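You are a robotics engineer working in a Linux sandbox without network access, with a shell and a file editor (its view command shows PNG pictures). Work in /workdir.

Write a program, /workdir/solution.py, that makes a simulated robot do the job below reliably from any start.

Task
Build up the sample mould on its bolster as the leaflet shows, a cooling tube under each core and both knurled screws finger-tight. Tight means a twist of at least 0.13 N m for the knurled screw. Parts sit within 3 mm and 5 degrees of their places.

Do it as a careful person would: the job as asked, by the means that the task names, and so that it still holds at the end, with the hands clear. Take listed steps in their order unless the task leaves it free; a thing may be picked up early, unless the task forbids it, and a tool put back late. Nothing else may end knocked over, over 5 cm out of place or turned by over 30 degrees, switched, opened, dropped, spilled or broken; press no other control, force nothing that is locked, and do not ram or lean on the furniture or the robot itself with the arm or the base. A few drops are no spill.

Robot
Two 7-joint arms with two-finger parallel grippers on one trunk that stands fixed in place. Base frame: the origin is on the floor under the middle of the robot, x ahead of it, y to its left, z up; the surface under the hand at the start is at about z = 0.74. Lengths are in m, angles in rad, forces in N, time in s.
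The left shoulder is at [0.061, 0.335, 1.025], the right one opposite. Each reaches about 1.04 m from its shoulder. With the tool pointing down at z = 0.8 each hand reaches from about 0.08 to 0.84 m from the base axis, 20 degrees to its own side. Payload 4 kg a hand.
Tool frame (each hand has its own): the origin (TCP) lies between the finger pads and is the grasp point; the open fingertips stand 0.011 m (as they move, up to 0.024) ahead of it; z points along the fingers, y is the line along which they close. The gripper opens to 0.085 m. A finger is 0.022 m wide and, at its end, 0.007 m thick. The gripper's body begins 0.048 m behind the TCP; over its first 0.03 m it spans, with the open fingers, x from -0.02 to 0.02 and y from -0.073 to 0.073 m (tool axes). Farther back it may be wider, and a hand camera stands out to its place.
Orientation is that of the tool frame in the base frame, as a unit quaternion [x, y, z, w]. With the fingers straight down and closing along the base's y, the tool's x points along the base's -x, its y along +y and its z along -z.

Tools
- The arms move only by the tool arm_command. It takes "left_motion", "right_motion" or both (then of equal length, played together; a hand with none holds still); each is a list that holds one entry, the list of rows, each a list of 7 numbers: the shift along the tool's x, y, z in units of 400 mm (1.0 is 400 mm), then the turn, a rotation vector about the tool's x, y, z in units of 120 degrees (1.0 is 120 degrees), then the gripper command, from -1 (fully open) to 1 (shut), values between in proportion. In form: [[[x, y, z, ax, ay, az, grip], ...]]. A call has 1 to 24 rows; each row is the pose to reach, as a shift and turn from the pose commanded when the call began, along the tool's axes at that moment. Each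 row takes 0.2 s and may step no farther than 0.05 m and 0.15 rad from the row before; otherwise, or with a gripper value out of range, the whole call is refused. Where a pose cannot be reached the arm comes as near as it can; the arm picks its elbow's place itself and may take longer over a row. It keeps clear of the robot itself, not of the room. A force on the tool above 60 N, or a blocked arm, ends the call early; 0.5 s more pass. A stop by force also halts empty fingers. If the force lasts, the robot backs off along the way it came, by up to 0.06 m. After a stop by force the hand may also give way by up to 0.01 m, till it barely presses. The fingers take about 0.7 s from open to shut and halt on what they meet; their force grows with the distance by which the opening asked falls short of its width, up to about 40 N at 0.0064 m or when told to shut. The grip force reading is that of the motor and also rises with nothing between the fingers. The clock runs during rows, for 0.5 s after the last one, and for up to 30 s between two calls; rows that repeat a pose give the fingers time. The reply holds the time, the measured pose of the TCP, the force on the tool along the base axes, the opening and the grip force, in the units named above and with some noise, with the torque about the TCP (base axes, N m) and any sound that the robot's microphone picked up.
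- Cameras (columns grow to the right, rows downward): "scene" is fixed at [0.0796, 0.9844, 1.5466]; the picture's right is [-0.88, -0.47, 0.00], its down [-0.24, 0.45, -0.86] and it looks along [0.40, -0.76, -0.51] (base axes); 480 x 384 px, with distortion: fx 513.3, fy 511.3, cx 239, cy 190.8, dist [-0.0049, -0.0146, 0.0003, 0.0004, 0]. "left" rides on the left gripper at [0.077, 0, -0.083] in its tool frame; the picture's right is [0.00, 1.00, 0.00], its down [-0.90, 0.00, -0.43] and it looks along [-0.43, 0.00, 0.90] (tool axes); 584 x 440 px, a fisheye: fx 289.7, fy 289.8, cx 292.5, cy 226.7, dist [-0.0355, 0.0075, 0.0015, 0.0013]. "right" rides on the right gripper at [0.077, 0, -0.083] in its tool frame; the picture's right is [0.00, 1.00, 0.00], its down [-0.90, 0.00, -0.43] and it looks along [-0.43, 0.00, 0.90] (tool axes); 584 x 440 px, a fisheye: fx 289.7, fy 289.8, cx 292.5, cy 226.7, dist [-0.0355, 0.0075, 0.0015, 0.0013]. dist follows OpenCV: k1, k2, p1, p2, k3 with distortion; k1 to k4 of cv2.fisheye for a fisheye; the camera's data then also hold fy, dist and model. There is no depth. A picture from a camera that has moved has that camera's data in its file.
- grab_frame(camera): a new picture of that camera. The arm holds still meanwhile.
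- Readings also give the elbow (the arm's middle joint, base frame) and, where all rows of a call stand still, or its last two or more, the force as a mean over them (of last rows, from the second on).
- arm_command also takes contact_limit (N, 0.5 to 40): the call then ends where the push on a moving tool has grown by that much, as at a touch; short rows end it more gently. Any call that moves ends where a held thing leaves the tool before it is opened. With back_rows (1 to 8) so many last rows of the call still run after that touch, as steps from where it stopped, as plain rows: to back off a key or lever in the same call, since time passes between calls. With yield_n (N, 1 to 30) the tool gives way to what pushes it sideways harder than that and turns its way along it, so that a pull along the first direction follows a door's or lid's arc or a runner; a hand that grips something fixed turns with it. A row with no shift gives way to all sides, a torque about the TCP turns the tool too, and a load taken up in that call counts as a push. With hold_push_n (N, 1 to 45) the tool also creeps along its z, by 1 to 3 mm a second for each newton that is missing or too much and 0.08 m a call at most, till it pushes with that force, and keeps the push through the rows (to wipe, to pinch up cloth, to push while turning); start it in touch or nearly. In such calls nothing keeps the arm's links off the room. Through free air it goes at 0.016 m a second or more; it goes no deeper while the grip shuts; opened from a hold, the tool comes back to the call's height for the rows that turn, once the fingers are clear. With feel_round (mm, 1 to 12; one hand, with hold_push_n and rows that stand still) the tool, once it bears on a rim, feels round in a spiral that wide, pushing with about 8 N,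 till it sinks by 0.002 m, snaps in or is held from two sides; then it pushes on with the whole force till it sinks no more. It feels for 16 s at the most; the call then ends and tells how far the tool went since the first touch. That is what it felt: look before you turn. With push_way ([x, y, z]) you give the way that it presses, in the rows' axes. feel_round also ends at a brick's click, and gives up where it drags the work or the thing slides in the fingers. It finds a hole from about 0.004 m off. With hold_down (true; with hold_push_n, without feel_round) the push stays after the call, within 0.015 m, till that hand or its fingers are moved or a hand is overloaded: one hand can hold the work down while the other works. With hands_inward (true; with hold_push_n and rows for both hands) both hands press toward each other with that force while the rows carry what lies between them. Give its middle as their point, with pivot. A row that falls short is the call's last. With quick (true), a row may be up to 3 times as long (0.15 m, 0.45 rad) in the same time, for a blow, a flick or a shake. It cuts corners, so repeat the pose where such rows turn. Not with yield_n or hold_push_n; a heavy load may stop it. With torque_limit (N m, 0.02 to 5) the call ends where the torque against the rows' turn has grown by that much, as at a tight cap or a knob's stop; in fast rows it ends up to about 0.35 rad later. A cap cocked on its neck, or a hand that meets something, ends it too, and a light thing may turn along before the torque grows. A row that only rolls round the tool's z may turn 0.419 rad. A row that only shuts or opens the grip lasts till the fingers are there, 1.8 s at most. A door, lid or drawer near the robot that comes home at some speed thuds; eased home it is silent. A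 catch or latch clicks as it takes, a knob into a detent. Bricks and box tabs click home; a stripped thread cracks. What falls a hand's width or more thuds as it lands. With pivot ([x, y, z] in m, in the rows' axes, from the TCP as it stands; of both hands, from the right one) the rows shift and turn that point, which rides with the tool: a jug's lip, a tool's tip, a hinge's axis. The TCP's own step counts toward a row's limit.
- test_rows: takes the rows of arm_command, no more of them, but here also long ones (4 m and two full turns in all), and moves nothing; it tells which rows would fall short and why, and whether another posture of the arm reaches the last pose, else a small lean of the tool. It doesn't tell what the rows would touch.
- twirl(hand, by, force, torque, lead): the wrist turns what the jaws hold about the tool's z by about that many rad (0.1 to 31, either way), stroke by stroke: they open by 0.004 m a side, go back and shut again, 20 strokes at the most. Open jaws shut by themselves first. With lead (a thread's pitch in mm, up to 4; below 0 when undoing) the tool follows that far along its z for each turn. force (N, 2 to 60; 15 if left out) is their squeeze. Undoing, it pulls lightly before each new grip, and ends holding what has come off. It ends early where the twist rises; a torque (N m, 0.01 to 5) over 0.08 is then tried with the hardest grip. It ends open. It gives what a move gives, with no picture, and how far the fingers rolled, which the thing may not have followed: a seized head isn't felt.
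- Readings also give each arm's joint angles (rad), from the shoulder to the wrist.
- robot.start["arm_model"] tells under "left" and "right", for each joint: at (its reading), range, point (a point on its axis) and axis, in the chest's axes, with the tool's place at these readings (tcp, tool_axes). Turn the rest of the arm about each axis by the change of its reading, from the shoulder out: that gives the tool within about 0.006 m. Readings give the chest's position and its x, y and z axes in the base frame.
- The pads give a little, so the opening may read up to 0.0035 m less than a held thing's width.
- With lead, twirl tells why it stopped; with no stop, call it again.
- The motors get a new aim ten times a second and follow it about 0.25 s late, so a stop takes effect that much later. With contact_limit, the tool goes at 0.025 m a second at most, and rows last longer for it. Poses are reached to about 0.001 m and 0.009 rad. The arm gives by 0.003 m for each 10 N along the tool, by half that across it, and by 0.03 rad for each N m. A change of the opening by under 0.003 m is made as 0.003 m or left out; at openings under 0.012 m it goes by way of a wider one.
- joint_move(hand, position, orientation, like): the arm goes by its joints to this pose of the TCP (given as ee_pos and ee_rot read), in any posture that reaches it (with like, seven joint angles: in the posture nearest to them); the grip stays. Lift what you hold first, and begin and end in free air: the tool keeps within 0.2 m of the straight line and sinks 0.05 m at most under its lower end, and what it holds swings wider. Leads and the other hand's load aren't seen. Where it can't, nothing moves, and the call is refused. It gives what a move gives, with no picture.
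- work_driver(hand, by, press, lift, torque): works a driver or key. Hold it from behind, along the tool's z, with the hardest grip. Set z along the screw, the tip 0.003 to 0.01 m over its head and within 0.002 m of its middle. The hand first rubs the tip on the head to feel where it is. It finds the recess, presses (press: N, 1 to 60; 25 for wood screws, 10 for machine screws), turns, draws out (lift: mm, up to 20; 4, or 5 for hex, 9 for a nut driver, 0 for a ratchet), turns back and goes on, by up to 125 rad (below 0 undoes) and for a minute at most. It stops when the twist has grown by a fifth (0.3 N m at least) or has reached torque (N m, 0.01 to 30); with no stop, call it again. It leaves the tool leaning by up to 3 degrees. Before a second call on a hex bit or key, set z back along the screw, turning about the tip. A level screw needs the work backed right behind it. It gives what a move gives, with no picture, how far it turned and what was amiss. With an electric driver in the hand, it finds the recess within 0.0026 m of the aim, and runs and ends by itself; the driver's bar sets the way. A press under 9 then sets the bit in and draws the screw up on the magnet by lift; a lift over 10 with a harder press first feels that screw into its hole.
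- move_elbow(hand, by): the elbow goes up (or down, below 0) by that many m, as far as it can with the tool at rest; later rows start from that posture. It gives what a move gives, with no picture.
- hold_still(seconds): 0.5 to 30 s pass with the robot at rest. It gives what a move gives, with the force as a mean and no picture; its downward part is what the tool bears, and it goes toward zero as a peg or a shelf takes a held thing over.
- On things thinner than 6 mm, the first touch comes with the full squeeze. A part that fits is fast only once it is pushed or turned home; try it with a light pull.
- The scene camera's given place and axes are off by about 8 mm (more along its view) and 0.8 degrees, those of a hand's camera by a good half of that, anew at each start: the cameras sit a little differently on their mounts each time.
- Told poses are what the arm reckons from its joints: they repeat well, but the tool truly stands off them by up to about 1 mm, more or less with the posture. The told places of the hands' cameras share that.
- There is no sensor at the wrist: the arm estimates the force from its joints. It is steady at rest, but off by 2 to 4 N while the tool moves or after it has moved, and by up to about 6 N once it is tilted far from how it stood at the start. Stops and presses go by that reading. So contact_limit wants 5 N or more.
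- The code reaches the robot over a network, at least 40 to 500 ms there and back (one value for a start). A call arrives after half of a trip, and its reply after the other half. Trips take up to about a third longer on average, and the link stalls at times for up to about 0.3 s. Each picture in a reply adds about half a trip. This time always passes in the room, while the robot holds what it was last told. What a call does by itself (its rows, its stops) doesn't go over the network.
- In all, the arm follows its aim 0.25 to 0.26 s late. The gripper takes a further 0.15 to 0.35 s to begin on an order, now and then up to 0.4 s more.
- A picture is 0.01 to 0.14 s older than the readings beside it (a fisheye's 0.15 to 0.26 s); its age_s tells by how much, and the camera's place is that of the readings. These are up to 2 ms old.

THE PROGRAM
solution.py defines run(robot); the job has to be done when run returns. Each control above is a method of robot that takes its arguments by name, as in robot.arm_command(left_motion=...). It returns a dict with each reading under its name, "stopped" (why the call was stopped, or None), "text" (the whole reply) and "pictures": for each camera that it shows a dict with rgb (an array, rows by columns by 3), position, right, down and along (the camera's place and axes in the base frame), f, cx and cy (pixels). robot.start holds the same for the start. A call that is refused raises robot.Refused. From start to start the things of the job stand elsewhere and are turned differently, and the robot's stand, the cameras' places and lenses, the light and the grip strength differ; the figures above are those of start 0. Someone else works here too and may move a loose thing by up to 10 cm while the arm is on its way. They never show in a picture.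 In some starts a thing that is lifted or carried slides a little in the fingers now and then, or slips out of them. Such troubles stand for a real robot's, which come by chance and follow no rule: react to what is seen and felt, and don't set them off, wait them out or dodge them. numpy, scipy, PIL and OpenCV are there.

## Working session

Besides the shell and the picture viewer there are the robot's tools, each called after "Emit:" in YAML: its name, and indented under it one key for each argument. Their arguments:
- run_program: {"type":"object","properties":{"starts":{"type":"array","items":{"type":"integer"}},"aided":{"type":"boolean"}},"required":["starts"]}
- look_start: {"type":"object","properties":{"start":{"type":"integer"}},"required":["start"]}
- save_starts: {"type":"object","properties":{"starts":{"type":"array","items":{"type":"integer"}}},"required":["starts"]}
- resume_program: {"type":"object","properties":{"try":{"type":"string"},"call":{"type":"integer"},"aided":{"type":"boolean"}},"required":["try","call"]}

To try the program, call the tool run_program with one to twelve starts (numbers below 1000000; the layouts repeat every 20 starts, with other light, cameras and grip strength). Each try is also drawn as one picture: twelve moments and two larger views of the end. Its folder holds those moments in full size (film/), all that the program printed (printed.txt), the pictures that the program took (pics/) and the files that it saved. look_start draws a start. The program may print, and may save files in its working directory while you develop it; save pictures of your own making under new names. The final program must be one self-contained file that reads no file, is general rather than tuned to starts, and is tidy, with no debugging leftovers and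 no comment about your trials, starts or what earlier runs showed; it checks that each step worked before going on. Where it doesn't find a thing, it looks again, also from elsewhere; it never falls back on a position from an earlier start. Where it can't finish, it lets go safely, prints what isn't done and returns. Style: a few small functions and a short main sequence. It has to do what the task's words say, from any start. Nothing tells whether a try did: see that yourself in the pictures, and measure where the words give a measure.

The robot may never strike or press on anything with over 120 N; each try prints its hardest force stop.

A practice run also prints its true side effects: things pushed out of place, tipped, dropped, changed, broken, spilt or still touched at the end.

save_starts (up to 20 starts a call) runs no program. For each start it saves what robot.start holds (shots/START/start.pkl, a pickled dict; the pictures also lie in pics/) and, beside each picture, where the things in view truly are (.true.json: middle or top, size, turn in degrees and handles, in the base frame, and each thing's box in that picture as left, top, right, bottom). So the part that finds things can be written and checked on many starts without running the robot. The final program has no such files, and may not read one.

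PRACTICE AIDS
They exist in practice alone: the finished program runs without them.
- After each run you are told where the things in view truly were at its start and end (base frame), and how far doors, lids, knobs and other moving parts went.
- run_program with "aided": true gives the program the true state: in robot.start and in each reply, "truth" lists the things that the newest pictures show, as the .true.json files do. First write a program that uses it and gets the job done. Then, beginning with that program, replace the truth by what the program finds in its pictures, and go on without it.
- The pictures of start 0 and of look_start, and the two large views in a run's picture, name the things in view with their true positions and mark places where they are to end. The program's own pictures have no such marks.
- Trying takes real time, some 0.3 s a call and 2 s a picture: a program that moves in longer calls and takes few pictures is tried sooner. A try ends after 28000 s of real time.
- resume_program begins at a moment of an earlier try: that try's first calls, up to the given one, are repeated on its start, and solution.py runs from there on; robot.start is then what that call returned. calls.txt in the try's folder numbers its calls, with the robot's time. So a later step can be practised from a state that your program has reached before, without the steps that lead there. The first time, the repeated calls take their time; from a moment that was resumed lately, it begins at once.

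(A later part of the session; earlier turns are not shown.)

```bash
cd /workdir && ls && wc -l src/*.py && cat build.sh && cat src/p1_model.py src/p2_*.py
```

```text
ba0.pkl
ba1.py
ba2.py
ba3.py
base.py
build.sh
cal.pkl
cam.py
cand.pkl
dbg.py
dbg2.py
e1.py
e2.py
e3.py
e4.py
e5.py
e6.py
e7.py
ed.py
k1.py
lg.py
lg2.py
pics
prof.py
r1.pkl
r2.pkl
runs
s1.py
shots
solution.py
src
src_v1
src_v2
st.py
start0
t1.py
t10.py
t11.py
t12.py
t13.py
t14.py
t15.py
t16.py
t17.py
t18.py
t19.py
t2.py
t20.py
t21.py
t22.py
t23.py
t24.py
t25.py
t26.py
t27.py
t28.py
t29.py
t3.py
t4.py
t5.py
t6.py
t7.py
t8.py
t9.py
u1.py
u10.py
u11.py
u12.py
u2.py
u3.py
u4.py
u5.py
u6.py
u7.py
u8.py
u9.py
util.py
v
  250 src/p1_model.py
  228 src/p2_vision.py
  161 src/p3_fit.py
  134 src/p4_arm.py
  162 src/p5_plan.py
  319 src/p6_bench.py
  188 src/p7_task.py
   59 src/x_arm.py
   28 src/x_cal.py
   75 src/x_det.py
   45 src/x_view.py
   34 src/z_data.py
   24 src/z_drop.py
  107 src/z_spy.py
 1814 total
#!/bin/bash
cd /workdir; out=solution.py; : > $out
first=1; for f in src/p[0-9]_*.py; do [ $first = 1 ] || printf '\n\n' >> $out; first=0; cat $f >> $out; done
for x in "$@"; do cat src/z_$x.py >> $out; done
python -c "import ast;ast.parse(open('solution.py').read())" && wc -l $out
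"""Builds up the sample mould on its bolster, in the order of the leaflet.

The hand cameras are calibrated on the bolster and then survey the bench.  Each part is looked at
again from close by, gripped in a way that clears its neighbours, eased into its seat and checked.
Lengths are in metres and angles in radians; the tables of shapes are in millimetres.
"""
from dataclasses import dataclass, replace
from functools import cache, partial
from itertools import islice, pairwise, product

import cv2
import numpy as np
from scipy import ndimage
from scipy.optimize import least_squares
from scipy.spatial.distance import directed_hausdorff
from scipy.spatial.transform import Rotation

# ------------------------------------------------------------------ shapes

MM = 1e-3
UP = np.array([0., 0., 1.])
TABLE, PLATE, DECK = .74, .752, .792            # heights of bench, base plate and bolster top
BLOCK = np.array([.075, .115])                  # half size of the bolster
BENCH = np.array([[-.225, -.585], [.33, .585]])   # where things may lie, from the bolster's middle
BRASS, COPPER, PALE, DARK = range(4)            # colour classes
SQUARE = np.array([(1, 1), (-1, 1), (-1, -1), (1, -1)])
POCKETS = [(x, y) for x in (.036, -.036) for y in (.046, -.046)]
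ROWS = [(.036, 0.), (-.036, 0.)]
HOLES = ([(0., 0., .007), (.048, .096, .01), (-.048, -.096, .008)] + [(*xy, .0055) for xy in ROWS]
         + [(*xy, .0165) for xy in POCKETS])    # in the bolster's top: x, y, radius
THREAD = .006                                   # how far a screw goes down as it is tightened
KEEPER = np.array([.072, .022])                 # half size of a keeper bar
KEEPER_HOLES = [(-.046, .0135), (0., .0055), (.046, .0135)]


@dataclass
class Kind:
    title: str
    colour: int
    profile: list       # (radius, height) from the foot up
    bore: float         # radius of the hole in its top
    width: float        # across the place where it is gripped
    tips: float         # height of the fingertips on it when it is upright
    rests: list         # slopes of its axis (degrees) when it lies on its side
    seats: list         # places on the bolster
    rim: float          # height over the bolster top at which its foot first meets a rim
    home: float         # height of its foot over the bolster top when it is seated
    early: float = 0    # how far short of home it is let go, to slide down by itself
    grooves: tuple = ()     # heights of the lines that show round its flank

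    def __post_init__(self):
        for name in ('profile', 'bore', 'width', 'tips', 'rim', 'home', 'early', 'grooves'):
            setattr(self, name, np.array(getattr(self, name)) * MM)
        self.radius, self.height = self.profile.max(0)

    def radius_at(self, height):
        return np.interp(height, self.profile[:, 1], self.profile[:, 0], left=0, right=0)


def pillar(title, r, seat):
    profile = [(r, 0), (r, 24), (r + 3, 24), (r + 3, 30), (r, 30), (r, 78), (r - 2.5, 88)]
    return Kind(title, PALE, profile, 0, 2 * r, 50, [-3], [seat], 0, -24, 0, (44.4, 46.2, 56.4, 58.2, 68.4, 70.2))


KINDS = {
    'tube': Kind('cooling tube', BRASS, [(5, 0), (5, 14), (6.5, 14), (6.5, 16), (5, 17.5), (5, 49), (4, 50)],
                 3, 10, 29, [-2.5], POCKETS, -12, -24),
    'puller': Kind('sprue puller', COPPER, [(7, 0), (7, 24), (9, 24), (9, 47), (8, 48)],
                   2.7, 18, 29, [0], [(0., 0.)], 0, -24),
    'core': Kind('core', PALE, [(16, 0), (16, 12), (12.7, 12), (12.7, 49), (11, 51)],
                 0, 25.5, 23, [-5], POCKETS, 26, -12),
    'keeper': Kind('keeper bar', DARK, [(22, 0), (22, 12)], 0, 44, 1.5, [], ROWS, 41, 0, 28),
    'screw': Kind('knurled screw', PALE, [(4, 0), (5, 1), (5, 20), (10, 20), (10, 31), (9, 32)],
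                  0, 20, 17, [0, 17], ROWS, 12, -2),
    'ring': Kind('stripper ring', COPPER, [(20, 0), (20, 12)], 13.5, 40, 1.5, [], POCKETS, 41, 12),
    'thick': pillar('thick guide pillar', 10, (.048, .096)),
    'thin': pillar('thin guide pillar', 8, (-.048, -.096)),
}


def ramp(x, zero, one):
    return np.clip((x - zero) / (one - zero), 0, 1)


def rot_y(a):
    c, s = np.cos(a), np.sin(a)
    return np.array([[c, 0, s], [0, 1, 0], [-s, 0, c]])


def rot_z(a):
    c, s = np.cos(a), np.sin(a)
    return np.array([[c, -s, 0], [s, c, 0], [0, 0, 1]])


def turned(vector):
    return Rotation.from_rotvec(vector).as_matrix()


def turn_of(R):
    return Rotation.from_matrix(R).as_rotvec()


def unit(v):
    return v / (np.linalg.norm(v, axis=-1, keepdims=True) + 1e-12)


def bearing(v):
    return np.arctan2(v[1], v[0])


def placed(pose, xy, z):
    """Points given in the flat frame pose = (x, y, yaw), at height z, in the base frame."""
    xy = np.asarray(xy, float) @ rot_z(pose[2])[:2, :2].T + pose[:2]
    return np.concatenate([xy, np.full(xy.shape[:-1] + (1,), z)], -1)


def box_distance(x, y, half_x, half_y):
    a, b = abs(x) - half_x, abs(y) - half_y
    return np.sqrt(np.maximum(a, 0) ** 2 + np.maximum(b, 0) ** 2) + np.minimum(np.maximum(a, b), 0)


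@dataclass
class Pose:
    p: np.ndarray
    R: np.ndarray

    def __matmul__(self, other):
        return Pose(self.p + self.R @ other.p, self.R @ other.R)

    def inverse(self):
        return Pose(-self.R.T @ self.p, self.R.T)

    def apply(self, points):
        return points @ self.R.T + self.p

    def raised(self, dz):
        return Pose(self.p + dz * UP, self.R)


@dataclass(eq=False)
class Part:
    """The pose's origin is the middle of the foot, its z the axis, its x along a keeper bar."""
    name: str
    pose: Pose

    @property
    def kind(self):
        return KINDS[self.name]

    @property
    def axis(self):
        return self.pose.R[:, 2]

    @property
    def lying(self):
        return bool(self.axis[2] < .9)

    @property
    def middle(self):
        return self.at(self.kind.height / 2)

    @property
    def bottom(self):
        return self.hull()[:, 2].min()

    def at(self, height):
        return self.pose.p + height * self.axis

    def hull(self):
        """Points all round the part."""
        if self.name == 'keeper':
            return self.pose.apply(np.vstack([placed((0, 0, 0), KEEPER * SQUARE, h) for h in (0, self.kind.height)]))
        return self.pose.apply(np.array([(r * np.cos(a), r * np.sin(a), h)
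                                         for r, h in self.kind.profile for a in np.arange(8) * np.pi / 4]))

    def raised(self, dz):
        return Part(self.name, self.pose.raised(dz))

    def nudged(self, twist):
        """The part shifted and turned about its middle by the two halves of the twist."""
        return posed(self.name, self.middle + twist[:3], turned(twist[3:]) @ self.pose.R)

    def solids(self):
        """Rounded boxes that stand on the floor: x, y, yaw, half x, half y, rounding, top."""
        if self.name == 'keeper':
            yaw = bearing(self.pose.R[:, 0])
            half = ((self.hull() - self.middle) @ rot_z(yaw)).max(0)
            return [(*self.middle[:2], yaw, *half[:2], 0, self.middle[2] + half[2])]
        out, steep, flat = [], abs(self.axis[2]), np.hypot(*self.axis[:2])
        for (r0, h0), (r1, h1) in pairwise(self.kind.profile):
            r, half, middle = max(r0, r1), (h1 - h0) / 2, self.at((h0 + h1) / 2)
            if half > .75 * MM:
                top = middle[2] + half * steep + r * flat + MM * steep
                out.append((*middle[:2], bearing(self.axis), half * flat, r * (1 - steep), r * steep, top))
        return out


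def standing(name, xy, yaw=0., floor=TABLE):
    return Part(name, Pose(np.array([*xy[:2], floor]), rot_z(yaw)))


def posed(name, middle, R):
    """A part by its middle and axes; of the axes in which it looks the same, those with z or else x uppermost."""
    if R[2, 2] < 0 and name in ('keeper', 'ring'):
        R = R @ rot_y(np.pi)
    if R[2, 2] < .999 and name != 'keeper':
        R = R @ rot_z(bearing(R[2]))
    return Part(name, Pose(middle - R[:, 2] * KINDS[name].height / 2, R))


def lying(name, xy, yaw, slope=0., floor=TABLE):
    """A part on its side with its middle over xy and its top end toward yaw."""
    r, h = KINDS[name].profile.T
    z = floor + np.max(r * np.cos(slope) - (h - h.max() / 2) * np.sin(slope))
    return posed(name, np.array([*xy[:2], z]), rot_z(yaw + np.pi) @ rot_y(slope - np.pi / 2))


def bolster_solids(pose):
    """The block, its base plate, the bolt heads and the hose nipples."""
    boxes = [((0, 0), *BLOCK, 0, DECK), ((0, 0), .076, .145, 0, PLATE)]
    boxes += [((x, y), 0, 0, .0095, PLATE + .009) for x in (.046, -.046) for y in (.13, -.13)]
    boxes += [((-.084, y), .009, .007, 0, PLATE + .02) for y in (.085, -.085)]
    return [(*placed(pose, xy, 0)[:2], pose[2], *size) for xy, *size in boxes]


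def leaflet_hull(pose):
    return np.vstack([placed(pose, [(x, .212), (x, -.212)], z) for x, z in ((0, TABLE), (.14, 1.01), (.2, TABLE))])


def leaflet_solids(pose):
    """The leaning leaflet as a flight of steps; pose is the middle of its lower edge."""
    return [(*placed(pose, (.11 + x / 2, 0), 0)[:2], pose[2], .11 - x / 2, .212, 0, TABLE + 1.9 * x + .012)
            for x in np.arange(0, .138, .006)]


def distances(points, solids, upward=1.):
    """Signed distances of the points (columns) to the solids (rows); height counts 'upward' times."""
    x, y, yaw, half_x, half_y, rounding, top = np.reshape(solids, (-1, 7)).T[..., None]
    dx, dy, c, s = points[:, 0] - x, points[:, 1] - y, np.cos(yaw), np.sin(yaw)
    side = box_distance(c * dx + s * dy, c * dy - s * dx, half_x, half_y) - rounding
    return box_distance(side + 1, (points[:, 2] - top) * upward + 1, 1, 1)


def near(solids, point, reach):
    """Those of the solids that stand within reach of the point, seen from above."""
    return np.array(solids)[distances(np.array([[*point[:2], TABLE]]), solids)[:, 0] < reach]


def floor_under(solids, point):
    return near(solids, point, 0)[:, 6].max(initial=TABLE)
# ------------------------------------------------------------------ seeing

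CELL = .0015        # grid of the maps of the bench
VOXEL = .0025       # grid of the search for a part in any pose
FILLED = .2         # how well such a part must fill what is seen there
SPAN = 24           # pixels searched to either side of an edge
LEVEL, RISING, FREE = range(3)      # how a part may move in a fit: on its floor, also up and down, any way


def sample(image, uv):
    flat = np.float32(uv).reshape(-1, uv.shape[-2], 2)
    return cv2.remap(image, flat, None, cv2.INTER_LINEAR).reshape(uv.shape[:-1] + image.shape[2:])


def grid(low, high, step, z):
    x, y = np.meshgrid(np.arange(low[0], high[0], step), np.arange(low[1], high[1], step), indexing='ij')
    return np.stack([x, y, np.full_like(x, z)], -1)


class View:
    """A picture of a hand camera; mount corrects its told pose (shift and turn, camera axes)."""

    def __init__(self, picture, mount=np.zeros(6), fingers_open=True):
        self.rgb = np.float32(picture['rgb'])
        axes = np.array([picture['right'], picture['down'], picture['along']]).T
        self.told = Pose(np.array(picture['position']), Rotation.from_matrix(axes).as_matrix())
        self.focal = np.array([picture['f'], picture['fy']])
        self.centre = np.array([picture['cx'], picture['cy']])
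        self.dist = picture['dist']
        self.remount(mount)
        v, u = np.indices(self.rgb.shape[:2]) - self.centre[::-1, None, None]
        between_fingers = fingers_open & (abs(u) < 80) & (v < 175)
        self.clear = np.float32(((v < 40) | between_fingers) & (np.hypot(u, v) < 292))

    def remount(self, mount):
        self.pose = self.told @ Pose(mount[:3], turned(mount[3:6]))
        return self

    def project(self, points):
        q = (points - self.pose.p) @ self.pose.R
        r = np.hypot(q[..., 0], q[..., 1]) + 1e-12
        angle = np.arctan2(r, q[..., 2])
        bent = angle * np.polyval([*self.dist[::-1], 1], angle * angle)
        return q[..., :2] * (bent / r)[..., None] * self.focal + self.centre

    def normals(self, points, tangents):
        """Unit vectors in the picture across the edges that run along the tangents."""
        return unit(self.project(points + MM * tangents) - self.project(points))[:, ::-1] * [1, -1]

    def cover(self, corners):
        """Mask of the convex body with these corners."""
        share = np.linspace(0, 1, 12 if len(corners) <= 8 else 1)[:, None, None, None]
        points = (corners[:, None] * share + corners * (1 - share)).reshape(-1, 3)
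        points = points[(points - self.pose.p) @ self.pose.R[:, 2] > .01]
        mask = np.zeros(self.clear.shape, np.uint8)
        if len(points) > 2:
            cv2.fillConvexPoly(mask, cv2.convexHull(np.int32(self.project(points))), 1)
        return cv2.dilate(mask, np.ones((3, 3)))

    def classify(self, bolster):
        """Colour classes, judged against the green of the bench, and where they can be told."""
        log = np.log(cv2.GaussianBlur(self.rgb, (0, 0), .6) + 8)
        tint = np.dstack([log[..., 0] - log[..., 1], log[..., 2] - log[..., 1], log[..., 1]])
        bench = grid(*(BENCH * .95 + bolster[:2]), .005, TABLE)
        uv = self.project(bench)
        seen = sample(tint, uv)[(sample(self.clear, uv) > .99) & (np.linalg.norm(bench - self.pose.p, axis=-1) < .5)]
        green = seen[seen[:, 0] < -.14]
        red, blue, light = np.moveaxis(tint - (np.median(green, 0) if len(green) else [-.3, -.11, 5]), -1, 0)
        grey = ramp(red, .1, .22) * ramp(blue, -.04, .04) * ramp(blue, .34, .26)
        warm, hue = ramp(red, .04, .16) * ramp(blue, -.04, -.16), np.degrees(np.arctan2(red, -blue))
        self.classes = np.float32(np.dstack([warm * ramp(hue, 65, 55), warm * ramp(hue, 42, 52),
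                                             grey * ramp(light, -.3, -.05), grey * ramp(light, -.1, -.25)]))
        self.telling = self.clear.copy()
        return self

    def ignore_bolster(self, bolster):
        """Leaves out of the maps the grey in front of the bolster."""
        bare = 1 - self.cover(np.vstack([placed(bolster, BLOCK * SQUARE, z) for z in (PLATE, DECK)]))
        self.telling = np.minimum(self.telling, np.maximum(bare, self.classes[..., :PALE].max(-1)))
        return self

    def ignore(self, hulls):
        """Leaves out of the maps what lies behind these convex bodies."""
        for corners in hulls:
            self.telling *= 1 - self.cover(corners)
        return self

    def keep_news(self, old):
        """Keeps the colour classes only where an older view from the same place does not show the same."""
        flat = (np.dstack(np.indices(self.clear.shape)[::-1]) - self.centre) / self.focal
        flat = cv2.fisheye.undistortPoints(flat.reshape(-1, 1, 2), np.eye(3), np.array(self.dist)).reshape(flat.shape)
        rays = np.dstack([flat, np.ones(self.clear.shape)]) @ self.pose.R.T
        uv = old.project(self.pose.p + rays * (DECK - self.pose.p[2]) / np.minimum(rays[..., 2:], -.05))
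        now, then = (cv2.GaussianBlur(image, (0, 0), .8) + 20 for image in (self.rgb, sample(old.rgb, uv)))
        gain = np.median(now / then, (0, 1))
        now, then = (np.log(np.minimum(image, 275 * np.minimum(gain, 1))) for image in (now, then * gain))
        change = np.linalg.norm(now - np.clip(now, cv2.erode(then, None), cv2.dilate(then, None)), axis=-1)
        self.classes *= np.maximum(ramp(change, .04, .16), self.clear - sample(old.telling, uv))[..., None]
        return self


def spot_bolster(views):
    """Rough pose of the bolster from its pattern of holes, and how well that fits (0 to 1)."""
    area, patch = grid((.15, -.55), (1., .55), .003, DECK), grid((-.069, -.108), (.07, .109), .003, 0)
    best = 0., None
    for view in views:
        image = sample(np.log(view.rgb[..., ::2].mean(-1) + 10), view.project(area))
        for yaw in np.radians(np.arange(-30, 31, 3)):
            u, v, _ = np.moveaxis(patch @ rot_z(yaw), -1, 0)
            pattern = -sum(ramp(np.hypot(u - x, v - y), r + .002, r - .002) / (1 + (r > .01)) for x, y, r in HOLES)
            score = cv2.matchTemplate(image, np.float32(pattern), cv2.TM_CCOEFF_NORMED)
            at = np.unravel_index(score.argmax(), score.shape)
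            if score[at] > best[0]:
                best = score[at], np.r_[(area[at] - patch[0, 0])[:2], yaw]
    return best


def trace_outline(view, bolster, reach):
    """Points of the bolster's upper edge, where they show within reach pixels, and their normals."""
    corners = BLOCK * SQUARE
    sides = np.roll(corners, -1, 0) - corners
    xy = (corners[:, None] + np.linspace(.05, .95, 24)[:, None] * sides[:, None]).reshape(-1, 2)
    points = placed(bolster, xy, DECK)
    normals = -view.normals(points, placed([0, 0, bolster[2]], np.repeat(sides, 24, 0), 0))
    steps = np.arange(-reach - 2, reach + 2.1, .25)
    lines = view.project(points)[:, None] + steps[:, None] * normals[:, None]
    fall = -4 * ndimage.gaussian_filter1d(sample(view.rgb[..., ::2].min(-1), lines), 3, order=1)
    peak = fall[:, 8:-8].argmax(1) + 8
    a, b, c = (fall[np.arange(len(xy)), peak + k] for k in (-2, 0, 2))
    offset = steps[peak] + .25 * np.clip((a - c) / (a - 2 * b + c - 1e-6), -2, 2)
    good = (b > 6) & (sample(view.clear, lines).min(1) > .99)
    return xy[good], (view.project(points) + offset[:, None] * normals)[good], normals[good]


def calibrate(views, bolster):
    """A camera's mount error and the bolster's pose from views of it, with the misfit in pixels."""
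    def misfit(x):
        errors = [np.sum((view.remount(x).project(placed(x[6:9], xy, DECK)) - uv) * normals, 1) + bloom
                  for view, (xy, uv, normals), bloom in zip(views, traces, x[9:])]
        return np.concatenate(errors + [x[:3] / .01, x[3:6] / .03, x[9:] * 2])

    x = np.r_[np.zeros(6), bolster, np.zeros(len(views))]
    for reach in (14, 6, 3, 2):
        traces = [trace_outline(view.remount(x), x[6:9], reach) for view in views]
        x = least_squares(misfit, x, loss='cauchy', f_scale=reach / 6, x_scale='jac').x
    return x[:6], x[6:9], np.median(abs(misfit(x)))


def level_map(views, low, high, z, step=CELL, quorum=.1):
    """What the views agree to see at height z: the grid, and one map for each colour class."""
    points = grid(low, high, step, z)
    total, weight = np.zeros((*points.shape[:2], 4), np.float32), np.zeros(points.shape[:2], np.float32)
    for view in views:
        off = np.hypot(*np.moveaxis(points - view.pose.p, -1, 0)[:2]) / (1.3 * (view.pose.p[2] - z))
        for window in ndimage.find_objects(np.uint8(off < 1)):
            uv = view.project(points[window])
            share = np.float32(sample(view.telling, uv) * ramp(off[window], 1, .5))
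            total[window] += sample(view.classes, uv) * share[..., None]
            weight[window] += share
    return points, cv2.split(total / np.maximum(weight[..., None] + .05, quorum))


def match_shape(points, image, shape, size, yaws, least):
    """Places (score, x, y, yaw) where the map is full inside a shape and empty just around it."""
    half = int(size / CELL) + 6
    cells = (np.moveaxis(np.indices((2 * half + 1,) * 2), 0, -1) - half) * CELL
    best, turn = np.full(image.shape, -1, np.float32), np.zeros(image.shape)
    for yaw in np.radians(yaws):
        d = shape(*np.moveaxis(cells @ rot_z(yaw)[:2, :2], -1, 0))
        inner, outer = ramp(d, 0, -CELL), ramp(d, 0, CELL) * ramp(d, .005 + CELL, .005)
        kernel = np.float32(inner / inner.sum() - outer / outer.sum())
        score = cv2.filter2D(image, -1, kernel, borderType=cv2.BORDER_CONSTANT)
        turn[score > best] = yaw
        best = np.maximum(best, score)
    peaks = (best > least) & (best == cv2.dilate(best, np.ones((9, 9))))
    return sorted(zip(best[peaks], *points[peaks].T[:2], turn[peaks]), reverse=True)


def spot_leaflet(views, bolster):
    """Pose of the middle of the leaflet's lower edge, or None."""
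    points, maps = level_map(views, bolster[:2] + (.05, -.45), bolster[:2] + (.42, .45), TABLE)
    found = match_shape(points, maps[PALE], lambda x, y: np.where(x > .01, 1, box_distance(x - .1, y, .11, .21)),
                        .215, range(-30, 31, 2), .5)
    return np.r_[placed(found[0][1:], (-.01, 0), 0)[:2], found[0][3]] if found else None


def spot_racks(views, low, high):
    """Solids of the wooden racks: the warm patches that are broader than any part."""
    points, maps = level_map(views, low, high, TABLE + .02)
    disc = cv2.getStructuringElement(cv2.MORPH_ELLIPSE, (19, 19))
    wood = cv2.morphologyEx(np.uint8(ndimage.binary_fill_holes(np.maximum(maps[BRASS], maps[COPPER]) > .5)), cv2.MORPH_OPEN, disc)
    racks = []
    for outline in cv2.findContours(wood, cv2.RETR_EXTERNAL, cv2.CHAIN_APPROX_NONE)[0]:
        centre, size, angle = cv2.minAreaRect(outline[:, 0, ::-1].copy())
        half = (np.array(size) + 1) * CELL / 2
        if half.max() > .06:
            racks.append((*(points[0, 0, :2] + np.array(centre) * CELL), np.radians(angle), *half, 0, TABLE + .021))
    return racks


def plan_shape(name, on_side):
    """Signed distance to the outline of a part as it shows from above."""
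    kind = KINDS[name]
    if name == 'keeper':
        return lambda x, y: np.max([box_distance(x, y, *KEEPER)] + [r - np.hypot(x - c, y) for c, r in KEEPER_HOLES], 0)
    if on_side:
        shown = .8 if kind.colour == PALE else 1        # the flanks of bright steel mirror the bench
        return lambda x, y: np.maximum(abs(y) - shown * kind.radius_at(x + kind.height / 2), abs(x) - kind.height / 2)
    outer, inner = kind.radius_at(kind.height - MM), kind.bore if name == 'ring' else -1
    return lambda x, y: np.maximum(np.hypot(x, y) - outer, inner - np.hypot(x, y))


def spot_parts(views, low, high, names):
    """Guesses (score, part), best first, at upright and lying parts of these kinds."""
    levels = {z: level_map(views, low, high, TABLE + z) for z in (.01, .024, .05, .088)}
    guesses = []
    for name in names:
        kind = KINDS[name]
        ways = [(False, TABLE, kind.height, range(0, 180, 4) if name == 'keeper' else [0])] * (name != 'screw')
        ways += [(True, floor, kind.radius, range(0, 360, 12)) for floor in (TABLE, PLATE) if kind.rests]
        for on_side, floor, height, yaws in ways:
            points, maps = levels[min(levels, key=lambda z: abs(TABLE + z - floor - height))]
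            size = .076 if name == 'keeper' else max(kind.radius, kind.height / 2 * on_side)
            for score, *xy, yaw in match_shape(points, maps[kind.colour], plan_shape(name, on_side), size, yaws, .33):
                guesses.append((score, lying(name, xy, yaw, floor=floor) if on_side else standing(name, xy, yaw)))
    return sorted(guesses, key=lambda guess: -guess[0])
```

```bash
cd /workdir && cat src/p3_*.py src/p4_*.py
```

```text
def inside(part, points):
    """Which points, given in the part's own frame, lie in its metal."""
    x, y, z = np.moveaxis(points, -1, 0)
    kind, r = part.kind, np.hypot(x, y)
    if part.name in ('keeper', 'ring'):
        return (plan_shape(part.name, False)(x, y) < -.2 * MM) & (z > 0) & (z < kind.height)
    return r < kind.radius_at(z) - .2 * MM


def edge_curves(part, eye):
    """The part's rims, and its flanks as seen from the eye, as rows of points in its own frame."""
    kind = part.kind
    if part.name == 'keeper':
        rims = [(x, r, h) for x, r in KEEPER_HOLES for h in (0, kind.height)]
        lines = [line for h in (0, kind.height) for line in pairwise(placed((0, 0, 0), KEEPER * SQUARE[[*range(4), 0]], h))]
    else:
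        rims = [(0, r, h) for r, h in kind.profile] + [(0, kind.bore, h) for h in (0, kind.height) if kind.bore]
        rims += [(0, kind.radius_at(h), h) for h in kind.grooves]
        lines = [(rot_z(a) @ (r0, 0, h0), rot_z(a) @ (r1, 0, h1))
                 for (r0, h0), (r1, h1) in pairwise(kind.profile) if h1 - h0 > 3 * MM
                 for a in bearing(eye) + np.arccos(min(1, r0 / np.hypot(*eye[:2]))) * np.array([1, -1])]
    curves = [np.linspace(a, b, int(np.linalg.norm(b - a) / .002) + 3)[1:-1] for a, b in lines]
    for x, r, h in rims:
        a = np.arange(0, 2 * np.pi, .0015 / r)
        curves.append(np.column_stack([x + r * np.cos(a), r * np.sin(a), np.full_like(a, h)]))
    return curves


def visible_edges(part, view, solids):
    """Points of the part's edges that neither it nor the solids hide, and their normals in the view."""
    eye = part.pose.inverse().apply(view.pose.p)
    curves = edge_curves(part, eye)
    points, tangents = np.vstack(curves), unit(np.vstack([np.gradient(c, axis=0) for c in curves]))
    rays = points + np.arange(.001, .09, .0015)[:, None, None] * unit(eye - points)
    far = part.pose.apply(rays[::3].reshape(-1, 3))
    hidden = (distances(far, near(solids, part.middle, .12)) < -MM).reshape(-1, len(points))
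    points, tangents = part.pose.apply(points), tangents @ part.pose.R.T
    shown = ~inside(part, rays).any(0) & ~hidden.any(0) & (sample(view.clear, view.project(points[None]))[0] > .99)
    return points[shown], view.normals(points[shown], tangents[shown])


def edge_strengths(view, points, normals):
    """How sharply the colour changes along each normal, in half pixels from -SPAN to SPAN."""
    lines = view.project(points)[:, None] + np.arange(-SPAN, SPAN + .1, .5)[:, None] * normals[:, None]
    change = ndimage.gaussian_filter1d(np.log(sample(view.rgb, lines) + 20), 1.6, axis=1, order=1)
    change = np.linalg.norm(3 * change - 2.1 * change.mean(-1, keepdims=True), axis=-1)     # hue counts more than shade
    return change / (change + .05)


def freedoms(part, freedom):
    """The twists by which the part may be fitted, each moving its far points about a unit."""
    bar = part.name == 'keeper'
    axes = [*part.pose.R.T[:2 + bar]] if freedom == FREE else [UP] * (part.lying or bar)
    turns = [np.r_[0, 0, 0, axis / np.linalg.norm(np.cross(axis, part.hull() - part.middle), axis=1).max()] for axis in axes]
    return np.vstack([np.eye(2 if freedom == LEVEL else 3, 6), *turns])


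def fit_edges(part, views, solids, reach, freedom):
    """The part moved, within about reach, onto its edges in the views; and their strength in each."""
    twists = freedoms(part, freedom)
    scatter = np.random.default_rng(0).normal(size=(500, len(twists)))
    for spread in reach / np.array([2, 4, 12]):
        edges = [visible_edges(part, view, solids) for view in views]
        if min(len(points) for points, _ in edges) < 10:
            return part, np.zeros(len(views))
        strength = np.vstack([edge_strengths(view, *edge) for view, edge in zip(views, edges)])
        gains = np.hstack([[np.sum((view.project(p + MM * (t[:3] + np.cross(t[3:], p - part.middle))) - view.project(p)) * n, 1)
                            for t in twists] for view, (p, n) in zip(views, edges)]) / MM
        blurred = ndimage.gaussian_filter1d(strength, spread * abs(gains[:2]).mean(), axis=1)
        best = np.zeros(len(twists))
        for shrink in (1, .5, .25, .12):
            tries = best + scatter * spread * shrink
            at = np.clip(np.rint(2 * (tries @ gains + SPAN)), 0, 4 * SPAN).astype(int)
            best = tries[np.argsort(blurred[np.arange(len(blurred)), at].sum(1))[-8:]].mean(0)
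        part = part.nudged(best @ twists)
    owner = np.repeat(range(len(views)), [len(points) for points, _ in edges])
    at = np.clip(np.rint(2 * (best @ gains + SPAN)), 0, 4 * SPAN).astype(int)
    return part, ndimage.mean(strength[np.arange(len(at)), at], owner, range(len(views)))


def best_fit(guesses, views, solids, reach, freedom):
    """The best of the guesses once they are fitted to the views, and its mean edge strength."""
    fits = [fit_edges(guess, views, solids, reach, freedom) for guess in guesses]
    return max(((part, edges.mean()) for part, edges in fits), key=lambda fit: fit[1])


def measure(part, views, solids, floor):
    """The part as close views show it, at rest unless it clearly leans; and its edge strength."""
    name, middle, yaw = part.name, part.middle, bearing(part.axis)
    if part.lying:
        guesses = [lying(name, middle + rolled * part.pose.R[:, 1], way, np.radians(slope), floor)
                   for way, slope, rolled in product((yaw, yaw + np.pi), part.kind.rests, (0, .009, -.009))]
        guesses = [guess for guess in guesses if abs(guess.middle[2] - middle[2]) < .008] or [part]
    else:
        guesses = [posed(name, middle, rot_z(bearing(part.pose.R[:, 0])))]
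    counts = [len(visible_edges(part, view, solids)[0]) for view in views]
    views = [view for view, count in zip(views, counts) if count >= .4 * max(counts)]
    found, score = best_fit(guesses, views, solids, .007, LEVEL if part.lying else RISING)
    leaning, rival = best_fit([part, found], views, solids, .007, FREE)
    if rival > score + .04 and leaning.bottom > TABLE - .002:
        return leaning, rival
    return found.raised((floor - found.bottom) * (abs(floor - found.bottom) < .004)), score


@cache
def probes(name):
    """Points in a part and just around it, from its middle, and how much each counts."""
    part, rng = standing(name, (0, 0)), np.random.default_rng(0)
    points = np.stack(np.mgrid[[slice(-a, a, MM) for a in abs(part.hull() - part.middle).max(0) + .005]], -1)
    body = inside(part, points + UP * part.kind.height / 2)
    shell = ndimage.binary_dilation(body, iterations=4) & ~body
    return np.vstack([rng.choice(points[body], 150), rng.choice(points[shell], 150)]), np.repeat([1, -.6], 150) / 150


class Cloud:
    """The space that the views agree to see filled with the colours of one kind of part."""

    def __init__(self, name, views, low, high, bolster, solids):
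        self.name, self.origin = name, np.r_[low, TABLE]
        shades = (BRASS, COPPER) if KINDS[name].colour < PALE else (PALE, DARK)
        levels = (level_map(views, low, high, z, VOXEL, 1.5)[1] for z in np.arange(TABLE, DECK + .1, VOXEL))
        self.density = np.dstack([np.minimum(sum(maps[shade] for shade in shades), 1) ** 2 for maps in levels])
        cells = np.argwhere(self.density > .05)
        points = self.origin + cells * VOXEL
        holes = [(*placed(bolster, hole[:2], 0)[:2], 0, 0, 0, hole[2], 1) for hole in HOLES]
        taken = np.any([distances(points, solid)[0] < -.002 for solid in solids], 0)
        self.density[tuple(cells[taken & (distances(points, holes).min(0) > 0)].T)] = 0

    def fill(self, middle, R):
        """How well parts with these middles and axes fill the cloud."""
        points, weights = probes(self.name)
        cells = (middle[..., None, :] + points @ np.swapaxes(R, -1, -2) - self.origin) / VOXEL
        return ndimage.map_coordinates(self.density, np.moveaxis(cells, -1, 0), order=0) @ weights

    def guesses(self, count=800):
        """Different poses in which a part fills the cloud well, best first, found by random climbs."""
        rng, lever = np.random.default_rng(0), np.linalg.norm(probes(self.name)[0], axis=1).max()
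        smooth = ndimage.gaussian_filter(self.density, KINDS[self.name].radius / 2 / VOXEL)
        middle = self.origin + rng.choice(np.argwhere(smooth >= .5 * smooth.max()), count) * VOXEL
        R = turned(rng.normal(size=(count, 3)) * 2)
        score = self.fill(middle, R)
        for spread in np.geomspace(.012, .001, 80):
            shift, turn = rng.normal(size=(2, count, 3)) * rng.random((2, count, 1)) * spread
            tries = middle + shift, turned(2 * turn / lever) @ R
            rival = self.fill(*tries)
            for old, new in zip((middle, R, score), (*tries, rival)):
                old[rival > score] = new[rival > score]
        found = []
        for i in np.argsort(-score)[:np.sum(score > FILLED)]:
            part = posed(self.name, middle[i], R[i])
            if len(found) < 30 and all(directed_hausdorff(part.hull(), other.hull())[0] > .006 for other in found):
                found.append(part)
        return found

    def pick(self, guesses, views, solids):
        """That of the guesses which, fitted to close views, best explains both their edges and the cloud."""
        def merit(part, edges):
            counts = [len(visible_edges(part, view, solids)[0]) for view in views]
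            return max((edges - .25) @ counts, 0) * self.fill(part.middle, part.pose.R)

        return max((fit_edges(guess, views, solids, .008, FREE) for guess in guesses), key=lambda fit: merit(*fit))[0]
# ------------------------------------------------------------------ the arms

UPPER, FORE, HAND = .4208, .3143, .3095         # links, from the shoulder to the TCP
LIMITS = np.array([3.05, 2.19, 3.05, 2.53, 3.05, 2.04, 3.05])
LENS = np.array([.077, 0, -.083])
OPEN, PAD = .085, .011                          # widest opening, half width of a finger


class Trouble(Exception):
    """A step did not go as planned."""


class Refusal(Trouble):
    """The robot would not do a move."""


def facing(heading, tilt=0.):
    """Tool axes: fingers down, camera toward the heading, and the fingers leaning that way by tilt."""
    return rot_z(heading) @ rot_y(-tilt) @ np.diag([1., -1, -1])


def fingertip(opening):
    """How far the fingertips stand ahead of the TCP."""
    return np.sqrt(.0575 ** 2 - (.037 - (OPEN - opening) / 2) ** 2) - .033


@cache
def hand_shape(width, opening):
    """Points all over the hand, in the tool frame, as its fingers go between two openings."""
    inner, outer, tip = width / 2 / MM, opening / 2 / MM, fingertip(min(width, opening)) / MM
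    boxes = [(5, -11, 11, inner, outer + 7.7, tip - 7, tip), (6, -11, 11, inner, outer + 13.5, tip - 39, tip - 7),
             (10, -15, 15, inner, outer + 33, tip - 50, tip - 39), (12, -20, 20, inner, outer + 42, -48, tip - 50),
             (12, -20, 20, 0, 75, -95, -48), (12, -55, -32, 0, 17, -117, -78),
             (12, 40, 98, 0, 25, -112, -78), (12, 37, 82, 0, 45, -155, -135)]
    half = [rot_z(a) @ (40 if z > -200 else 47, 0, z) for z in range(-95, -310, -16) for a in np.linspace(0, np.pi, 9)]
    for step, *ends in boxes:
        ends = np.reshape(ends, (3, 2))
        points = np.array(list(product(*[np.linspace(a, b, int((b - a) / step) + 2) for a, b in ends])))
        half.extend(points[np.isclose(points[..., None], ends).any((1, 2))])
    return np.vstack([half, np.multiply(half, (1, -1, 1))]) * MM


class Arm:
    def __init__(self, robot, side):
        self.robot, self.side, self.sign = robot, side, 1 if side == 'left' else -1
        self.shoulder = np.array([.06, .33 * self.sign, 1.025])
        self.senses = np.array([-self.sign, 1, self.sign, 1, self.sign, 1, self.sign])
        self.mount, self.bias = np.zeros(6), np.zeros(3)     # errors of its camera and of its reckoning
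        self.opening, self.load = OPEN, None
        self.read(robot.start)

    def read(self, reply):
        """Takes in the readings of a reply, and tells why the call was stopped, if it was."""
        position, rotation, self.joints, self.width = (
            np.array(reply[f'{self.side}_{key}']) for key in ('ee_pos', 'ee_rot', 'joint angles', 'grip_width'))
        self.pose = Pose(position, Rotation.from_quat(rotation).as_matrix())
        return reply['stopped']

    def call(self, tool, **arguments):
        try:
            return self.read(getattr(self.robot, tool)(**arguments))
        except self.robot.Refused as refusal:
            raise Refusal(refusal) from None

    def azimuth(self, point):
        return bearing(point - self.shoulder)

    def posture(self, pose):
        """Joint angles, with the elbow up, that put the tool there; None if it is out of reach."""
        wrist = pose.p - HAND * pose.R[:, 2] - self.shoulder
        d = np.linalg.norm(wrist)
        if not .25 < d < .73:
            return None
        bend = np.arccos((d * d - UPPER ** 2 - FORE ** 2) / (2 * UPPER * FORE))
        lean = np.arccos(wrist[2] / d) - np.arccos((UPPER ** 2 + d * d - FORE ** 2) / (2 * UPPER * d))
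        M = (rot_z(bearing(wrist)) @ rot_y(lean + bend)).T @ pose.R @ rot_z(np.pi)
        side = 1 if M[0, 2] > 0 else -1
        roll, pitch = bearing(side * M[:, 2]), side * np.arccos(np.clip(M[2, 2], -1, 1))
        spin = bearing(((rot_z(roll) @ rot_y(pitch)).T @ M)[:, 0])
        joints = np.array([bearing(wrist), lean, 0, bend, roll, pitch, spin])
        return joints * self.senses if (abs(joints) < LIMITS - .06).all() else None

    def forward(self, joints):
        a = joints * self.senses
        upper = rot_z(a[0]) @ rot_y(a[1])
        fore = upper @ rot_z(a[2]) @ rot_y(a[3])
        hand = fore @ rot_z(a[4]) @ rot_y(a[5]) @ rot_z(a[6] + np.pi)
        return Pose(self.shoulder + UPPER * upper[:, 2] + FORE * fore[:, 2] + HAND * hand[:, 2], hand)

    def strain(self, pose):
        """How awkward it is for this arm to work at the pose and to rise from it."""
        postures = [self.posture(pose), self.posture(pose.raised(.12))]
        if any(joints is None for joints in postures):
            return np.inf
        swing, _, _, bend, _, pitch, spin = np.transpose(postures)
        return (.015 * spin[0] ** 2 + .1 * ramp(swing[0], .3, 1.3) + .3 * ramp(bend.min(), .7, .2)
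                + .3 * ramp(abs(pitch).min(), .4, 0))

    def shape(self):
        """Points all over the hand and what it holds, in the tool frame."""
        if self.load is None:
            return hand_shape(self.opening, self.opening)
        return np.vstack([hand_shape(float(self.width), float(self.width)), self.load.hull()])

    def jump(self, pose):
        """Goes to the pose by the joints."""
        return self.call('joint_move', hand=self.side, position=pose.p.tolist(), like=self.posture(pose).tolist(),
                         orientation=Rotation.from_matrix(pose.R).as_quat().tolist())

    def follow(self, poses, **options):
        """Goes through the poses, one a row, unless it is stopped."""
        for first in range(0, len(poses), 24):
            moves = [self.pose.inverse() @ pose for pose in poses[first:first + 24]]
            rows = [[*move.p / .4, *turn_of(move.R) / np.radians(120), 1 - 2 * self.opening / OPEN] for move in moves]
            if stopped := self.call('arm_command', **{self.side + '_motion': [np.array(rows).tolist()]}, **options):
                return stopped

    def slide(self, pose, step=.02, **options):
        """Goes to the pose in a straight line, in rows of about that step."""
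        move = self.pose.inverse() @ pose
        count = int(np.clip(np.linalg.norm(move.p) / step + 1, 1, 24))
        return self.follow([self.pose @ Pose(move.p * share, turned(turn_of(move.R) * share))
                            for share in np.arange(1, count + 1) / count], **options)

    def grip(self, opening):
        self.opening = float(opening)
        self.slide(self.pose)

    def look(self, stand):
        """A view from where the hand has been sent."""
        self.call('hold_still', seconds=.5)
        view = View(self.robot.grab_frame(camera=self.side)['pictures'][self.side], self.mount)
        view.arm, view.stand = self, stand
        return view
```

```bash
cd /workdir && cat src/p5_*.py
```

```text
# ------------------------------------------------------------------ planning

SPARE = .0015                       # between a fingertip and what the part rests on
APPROACH, RELEASE = .01, .007       # how much wider than a part the fingers are before and after
FLOOR = (0, 0, 0, 2, 2, 0, TABLE)


@dataclass
class Move:
    cost: float
    arm: Arm
    part: Part
    goal: Part
    width: float
    pick: Pose
    place: Pose

    @property
    def seats(self):
        return bool(self.goal.bottom > TABLE + .02)


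def clearances(points, solids, upward=3):
    """How near the points come to each of the solids close by; height counts 'upward' times."""
    close = solids[distances(points[::11], solids).min(1) < .045]
    gaps = [distances(points[points[:, 2] < solid[6] + .018 / upward], solid, upward).min(initial=1) for solid in close]
    return np.array(gaps + [1.])


def easiest(arm, poses, shape, solids, budget):
    """Cost and index of the tool pose that is best to reach and keeps the hand clearest."""
    best, strains = (budget, None), [arm.strain(pose) for pose in poses]
    solids = near(solids, poses[0].p, .4)
    for i in np.argsort(strains):
        if strains[i] >= best[0] - .05:
            break
        gaps = clearances(poses[i].apply(shape), solids)
        cost = strains[i] + np.linalg.norm(np.exp(-gaps / .0025))
        if cost < best[0] and gaps.min() > .5 * MM:
            best = cost, i
    return best


def hold(part, R, tip, width):
    """Pose of the tool in the part's frame; on a lying part the fingertips keep off the floor."""
    if part.lying and part.kind.rests:
        rest = lying(part.name, (0, 0), 0, rest_slope(part))
        corners = rest.pose.apply(placed((0, 0, 0), SQUARE * (PAD, width / 2 + APPROACH), 0) @ R.T + tip)
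        tip = (tip[0] + max(0, TABLE + SPARE - corners[:, 2].min()) / rest.pose.R[2, 0], *tip[1:])
    return Pose(tip - R[:, 2] * fingertip(width), R)


def rest_slope(part):
    """The slope, nearest to its own, at which the part can lie on its side."""
    return min(np.radians(part.kind.rests or [0]), key=lambda slope: abs(np.sin(slope) - part.axis[2]))


def axial_holds(part):
    """Holds from the top end, which leave the foot free: drawback, tool axes, fingertips, width."""
    kind, tilts, offsets = part.kind, (0, 12, -12, 24, -24, 36), (0, 4, -4, 7, -7)
    if part.name == 'keeper':
        offsets += (14, -14, 22, -22, 36, -36, 50, -50)
    elif part.lying:
        tilts, offsets = (-32, -26, -38, -20, -44, -14, -54), (0, 4, 7)
    for tilt, offset in product(tilts, offsets):
        R = facing(0, np.radians(tilt))
        yield (.004 * abs(tilt - tilts[0]) + .03 * abs(offset), R,
               (offset * MM, 0, kind.tips + PAD * abs(R[2, 0])), float(kind.width))


def flank_holds(part):
    """Holds on a lying part from above, across it or by its two ends."""
    kind, middle = part.kind, part.kind.height / 2
    depths = [(0, min(kind.radius, .012)), (.6, .003)]
    for tilt, turn, (drawback, depth) in product((0, 15, -15, 30, -30, 50, -50), np.arange(4) * np.pi / 2, depths):
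        R, drawback = facing(0, -np.pi / 2) @ rot_z(turn) @ rot_y(np.radians(tilt)), drawback + .004 * abs(tilt)
        if abs(R[1, 1]) > .5:
            for along in np.linspace(-.004, kind.height + .004, 9):
                width = 2 * kind.radius_at(along + np.linspace(-.009, .009, 19)).max()
                yield drawback + 15 * abs(along - middle) + 30 * (2 * kind.radius - width), R, (-depth, 0, along), width
        elif kind.height < OPEN - APPROACH and abs(tilt) < 40:
            for offset in (0, .005, -.005, .009, -.009):
                yield drawback + .4 + 30 * abs(offset), R, (-depth, offset, middle), float(kind.height)


def spins(part):
    """The poses in which the part looks the same."""
    count = 2 if part.name == 'keeper' else 24 if abs(part.axis[2]) > .9 else 1
    return [Part(part.name, Pose(part.pose.p, part.pose.R @ rot_z(2 * np.pi * k / count))) for k in range(count)]


def best_move(arms, part, goals, solids):
    """The best way for one of the arms to bring the part to one of the goals, or None."""
    if not goals:
        return None
    ways = sorted(flank_holds(part) if goals[0].lying else axial_holds(part), key=lambda way: way[0])
    parts, goals = spins(part), [spin for goal in goals for spin in spins(goal)]
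    best, bound = None, 9.
    for (drawback, R, tip, width), arm in product(ways, arms):
        if drawback >= bound - .05:
            break
        grasp = hold(part, R, tip, width)
        picks, places = ([spin.pose @ grasp for spin in group] for group in (parts, goals))
        first, i = easiest(arm, picks, hand_shape(width, width + APPROACH), solids, bound - drawback)
        if i is not None:
            second, k = easiest(arm, places, hand_shape(width, width + RELEASE), solids, bound - drawback - first)
            if k is not None:
                bound = drawback + first + second
                best = Move(bound, arm, part, goals[k], width, picks[i], places[k])
    return best


def free_spots(bench, part):
    """A few roomy places on the bench, within easy reach, to which the part may be moved."""
    points = grid(*(BENCH * .8 + bench.bolster[:2]), .02, TABLE).reshape(-1, 3)
    room = distances(points, bench.solids(part)[1:]).min(0)
    reach = np.hypot(points[:, 0] - .06, abs(points[:, 1]) - .33)
    way = np.linalg.norm(points - part.middle, axis=1)
    merit = np.minimum(room, .08) - .3 * abs(reach - .58) - .03 * way - (points[:, 1] * part.middle[1] < 0) * .02
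    spots = []
    for point in points[np.argsort(-merit)]:
        if len(spots) < 4 and all(np.linalg.norm(point - spot) > .07 for spot in spots):
            spots.append(point)
    return spots


def stops(bench, part):
    """Poses on free spots for the part: upright if it is so, or else with its top toward an arm."""
    if not part.lying or part.name == 'keeper':
        return [standing(part.name, xy) for xy in free_spots(bench, part)]
    return [lying(part.name, xy, bench.arm_beside(xy).azimuth(xy) + np.pi + turn, rest_slope(part))
            for xy in free_spots(bench, part) for turn in (.4, -.4)]


def move_toward(bench, part, seat, solids):
    """The move that brings the part to the seat, or else to a place and pose from which it can get there."""
    def onward(start):
        if start.lying and start.name != 'screw':
            return best_move(bench.arms, start, [standing(start.name, xy) for xy in free_spots(bench, part)], solids)
        return best_move(bench.arms, start, [seat.raised(seat.kind.early)], solids)

    return onward(part) or best_move(bench.arms, part, list(islice(filter(onward, stops(bench, part)), 3)), solids)


def move_aside(bench, other, part):
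    """The move that takes another part well away from this one."""
    goals = [stop for stop in stops(bench, other) if np.linalg.norm(stop.middle - part.middle) > .15]
    return best_move(bench.arms, other, goals, bench.solids(other))


def plan(bench, seat, seen):
    """The best move toward filling the seat, rather with a part seen from close by; else one that makes room."""
    wanted = [part for part in bench.loose if part.name == seat.name]
    wanted = list(filter(bench.on_bolster, wanted)) or wanted
    moves = filter(None, (move_toward(bench, part, seat, bench.solids(part)) for part in wanted))
    if move := min(moves, key=lambda move: move.cost - 2 * move.seats - .5 * (move.part in seen), default=None):
        return move
    gaps = {(other, part): distances(part.hull(), other.solids()).min()
            for other, part in product(bench.loose, wanted) if other is not part}
    neighbours = sorted((pair for pair in gaps if gaps[pair] < .08), key=gaps.get)
    neighbours.sort(key=lambda pair: not move_toward(bench, pair[1], seat, bench.solids(*pair)))
    return next(filter(None, (move_aside(bench, *pair) for pair in neighbours)), None)
```

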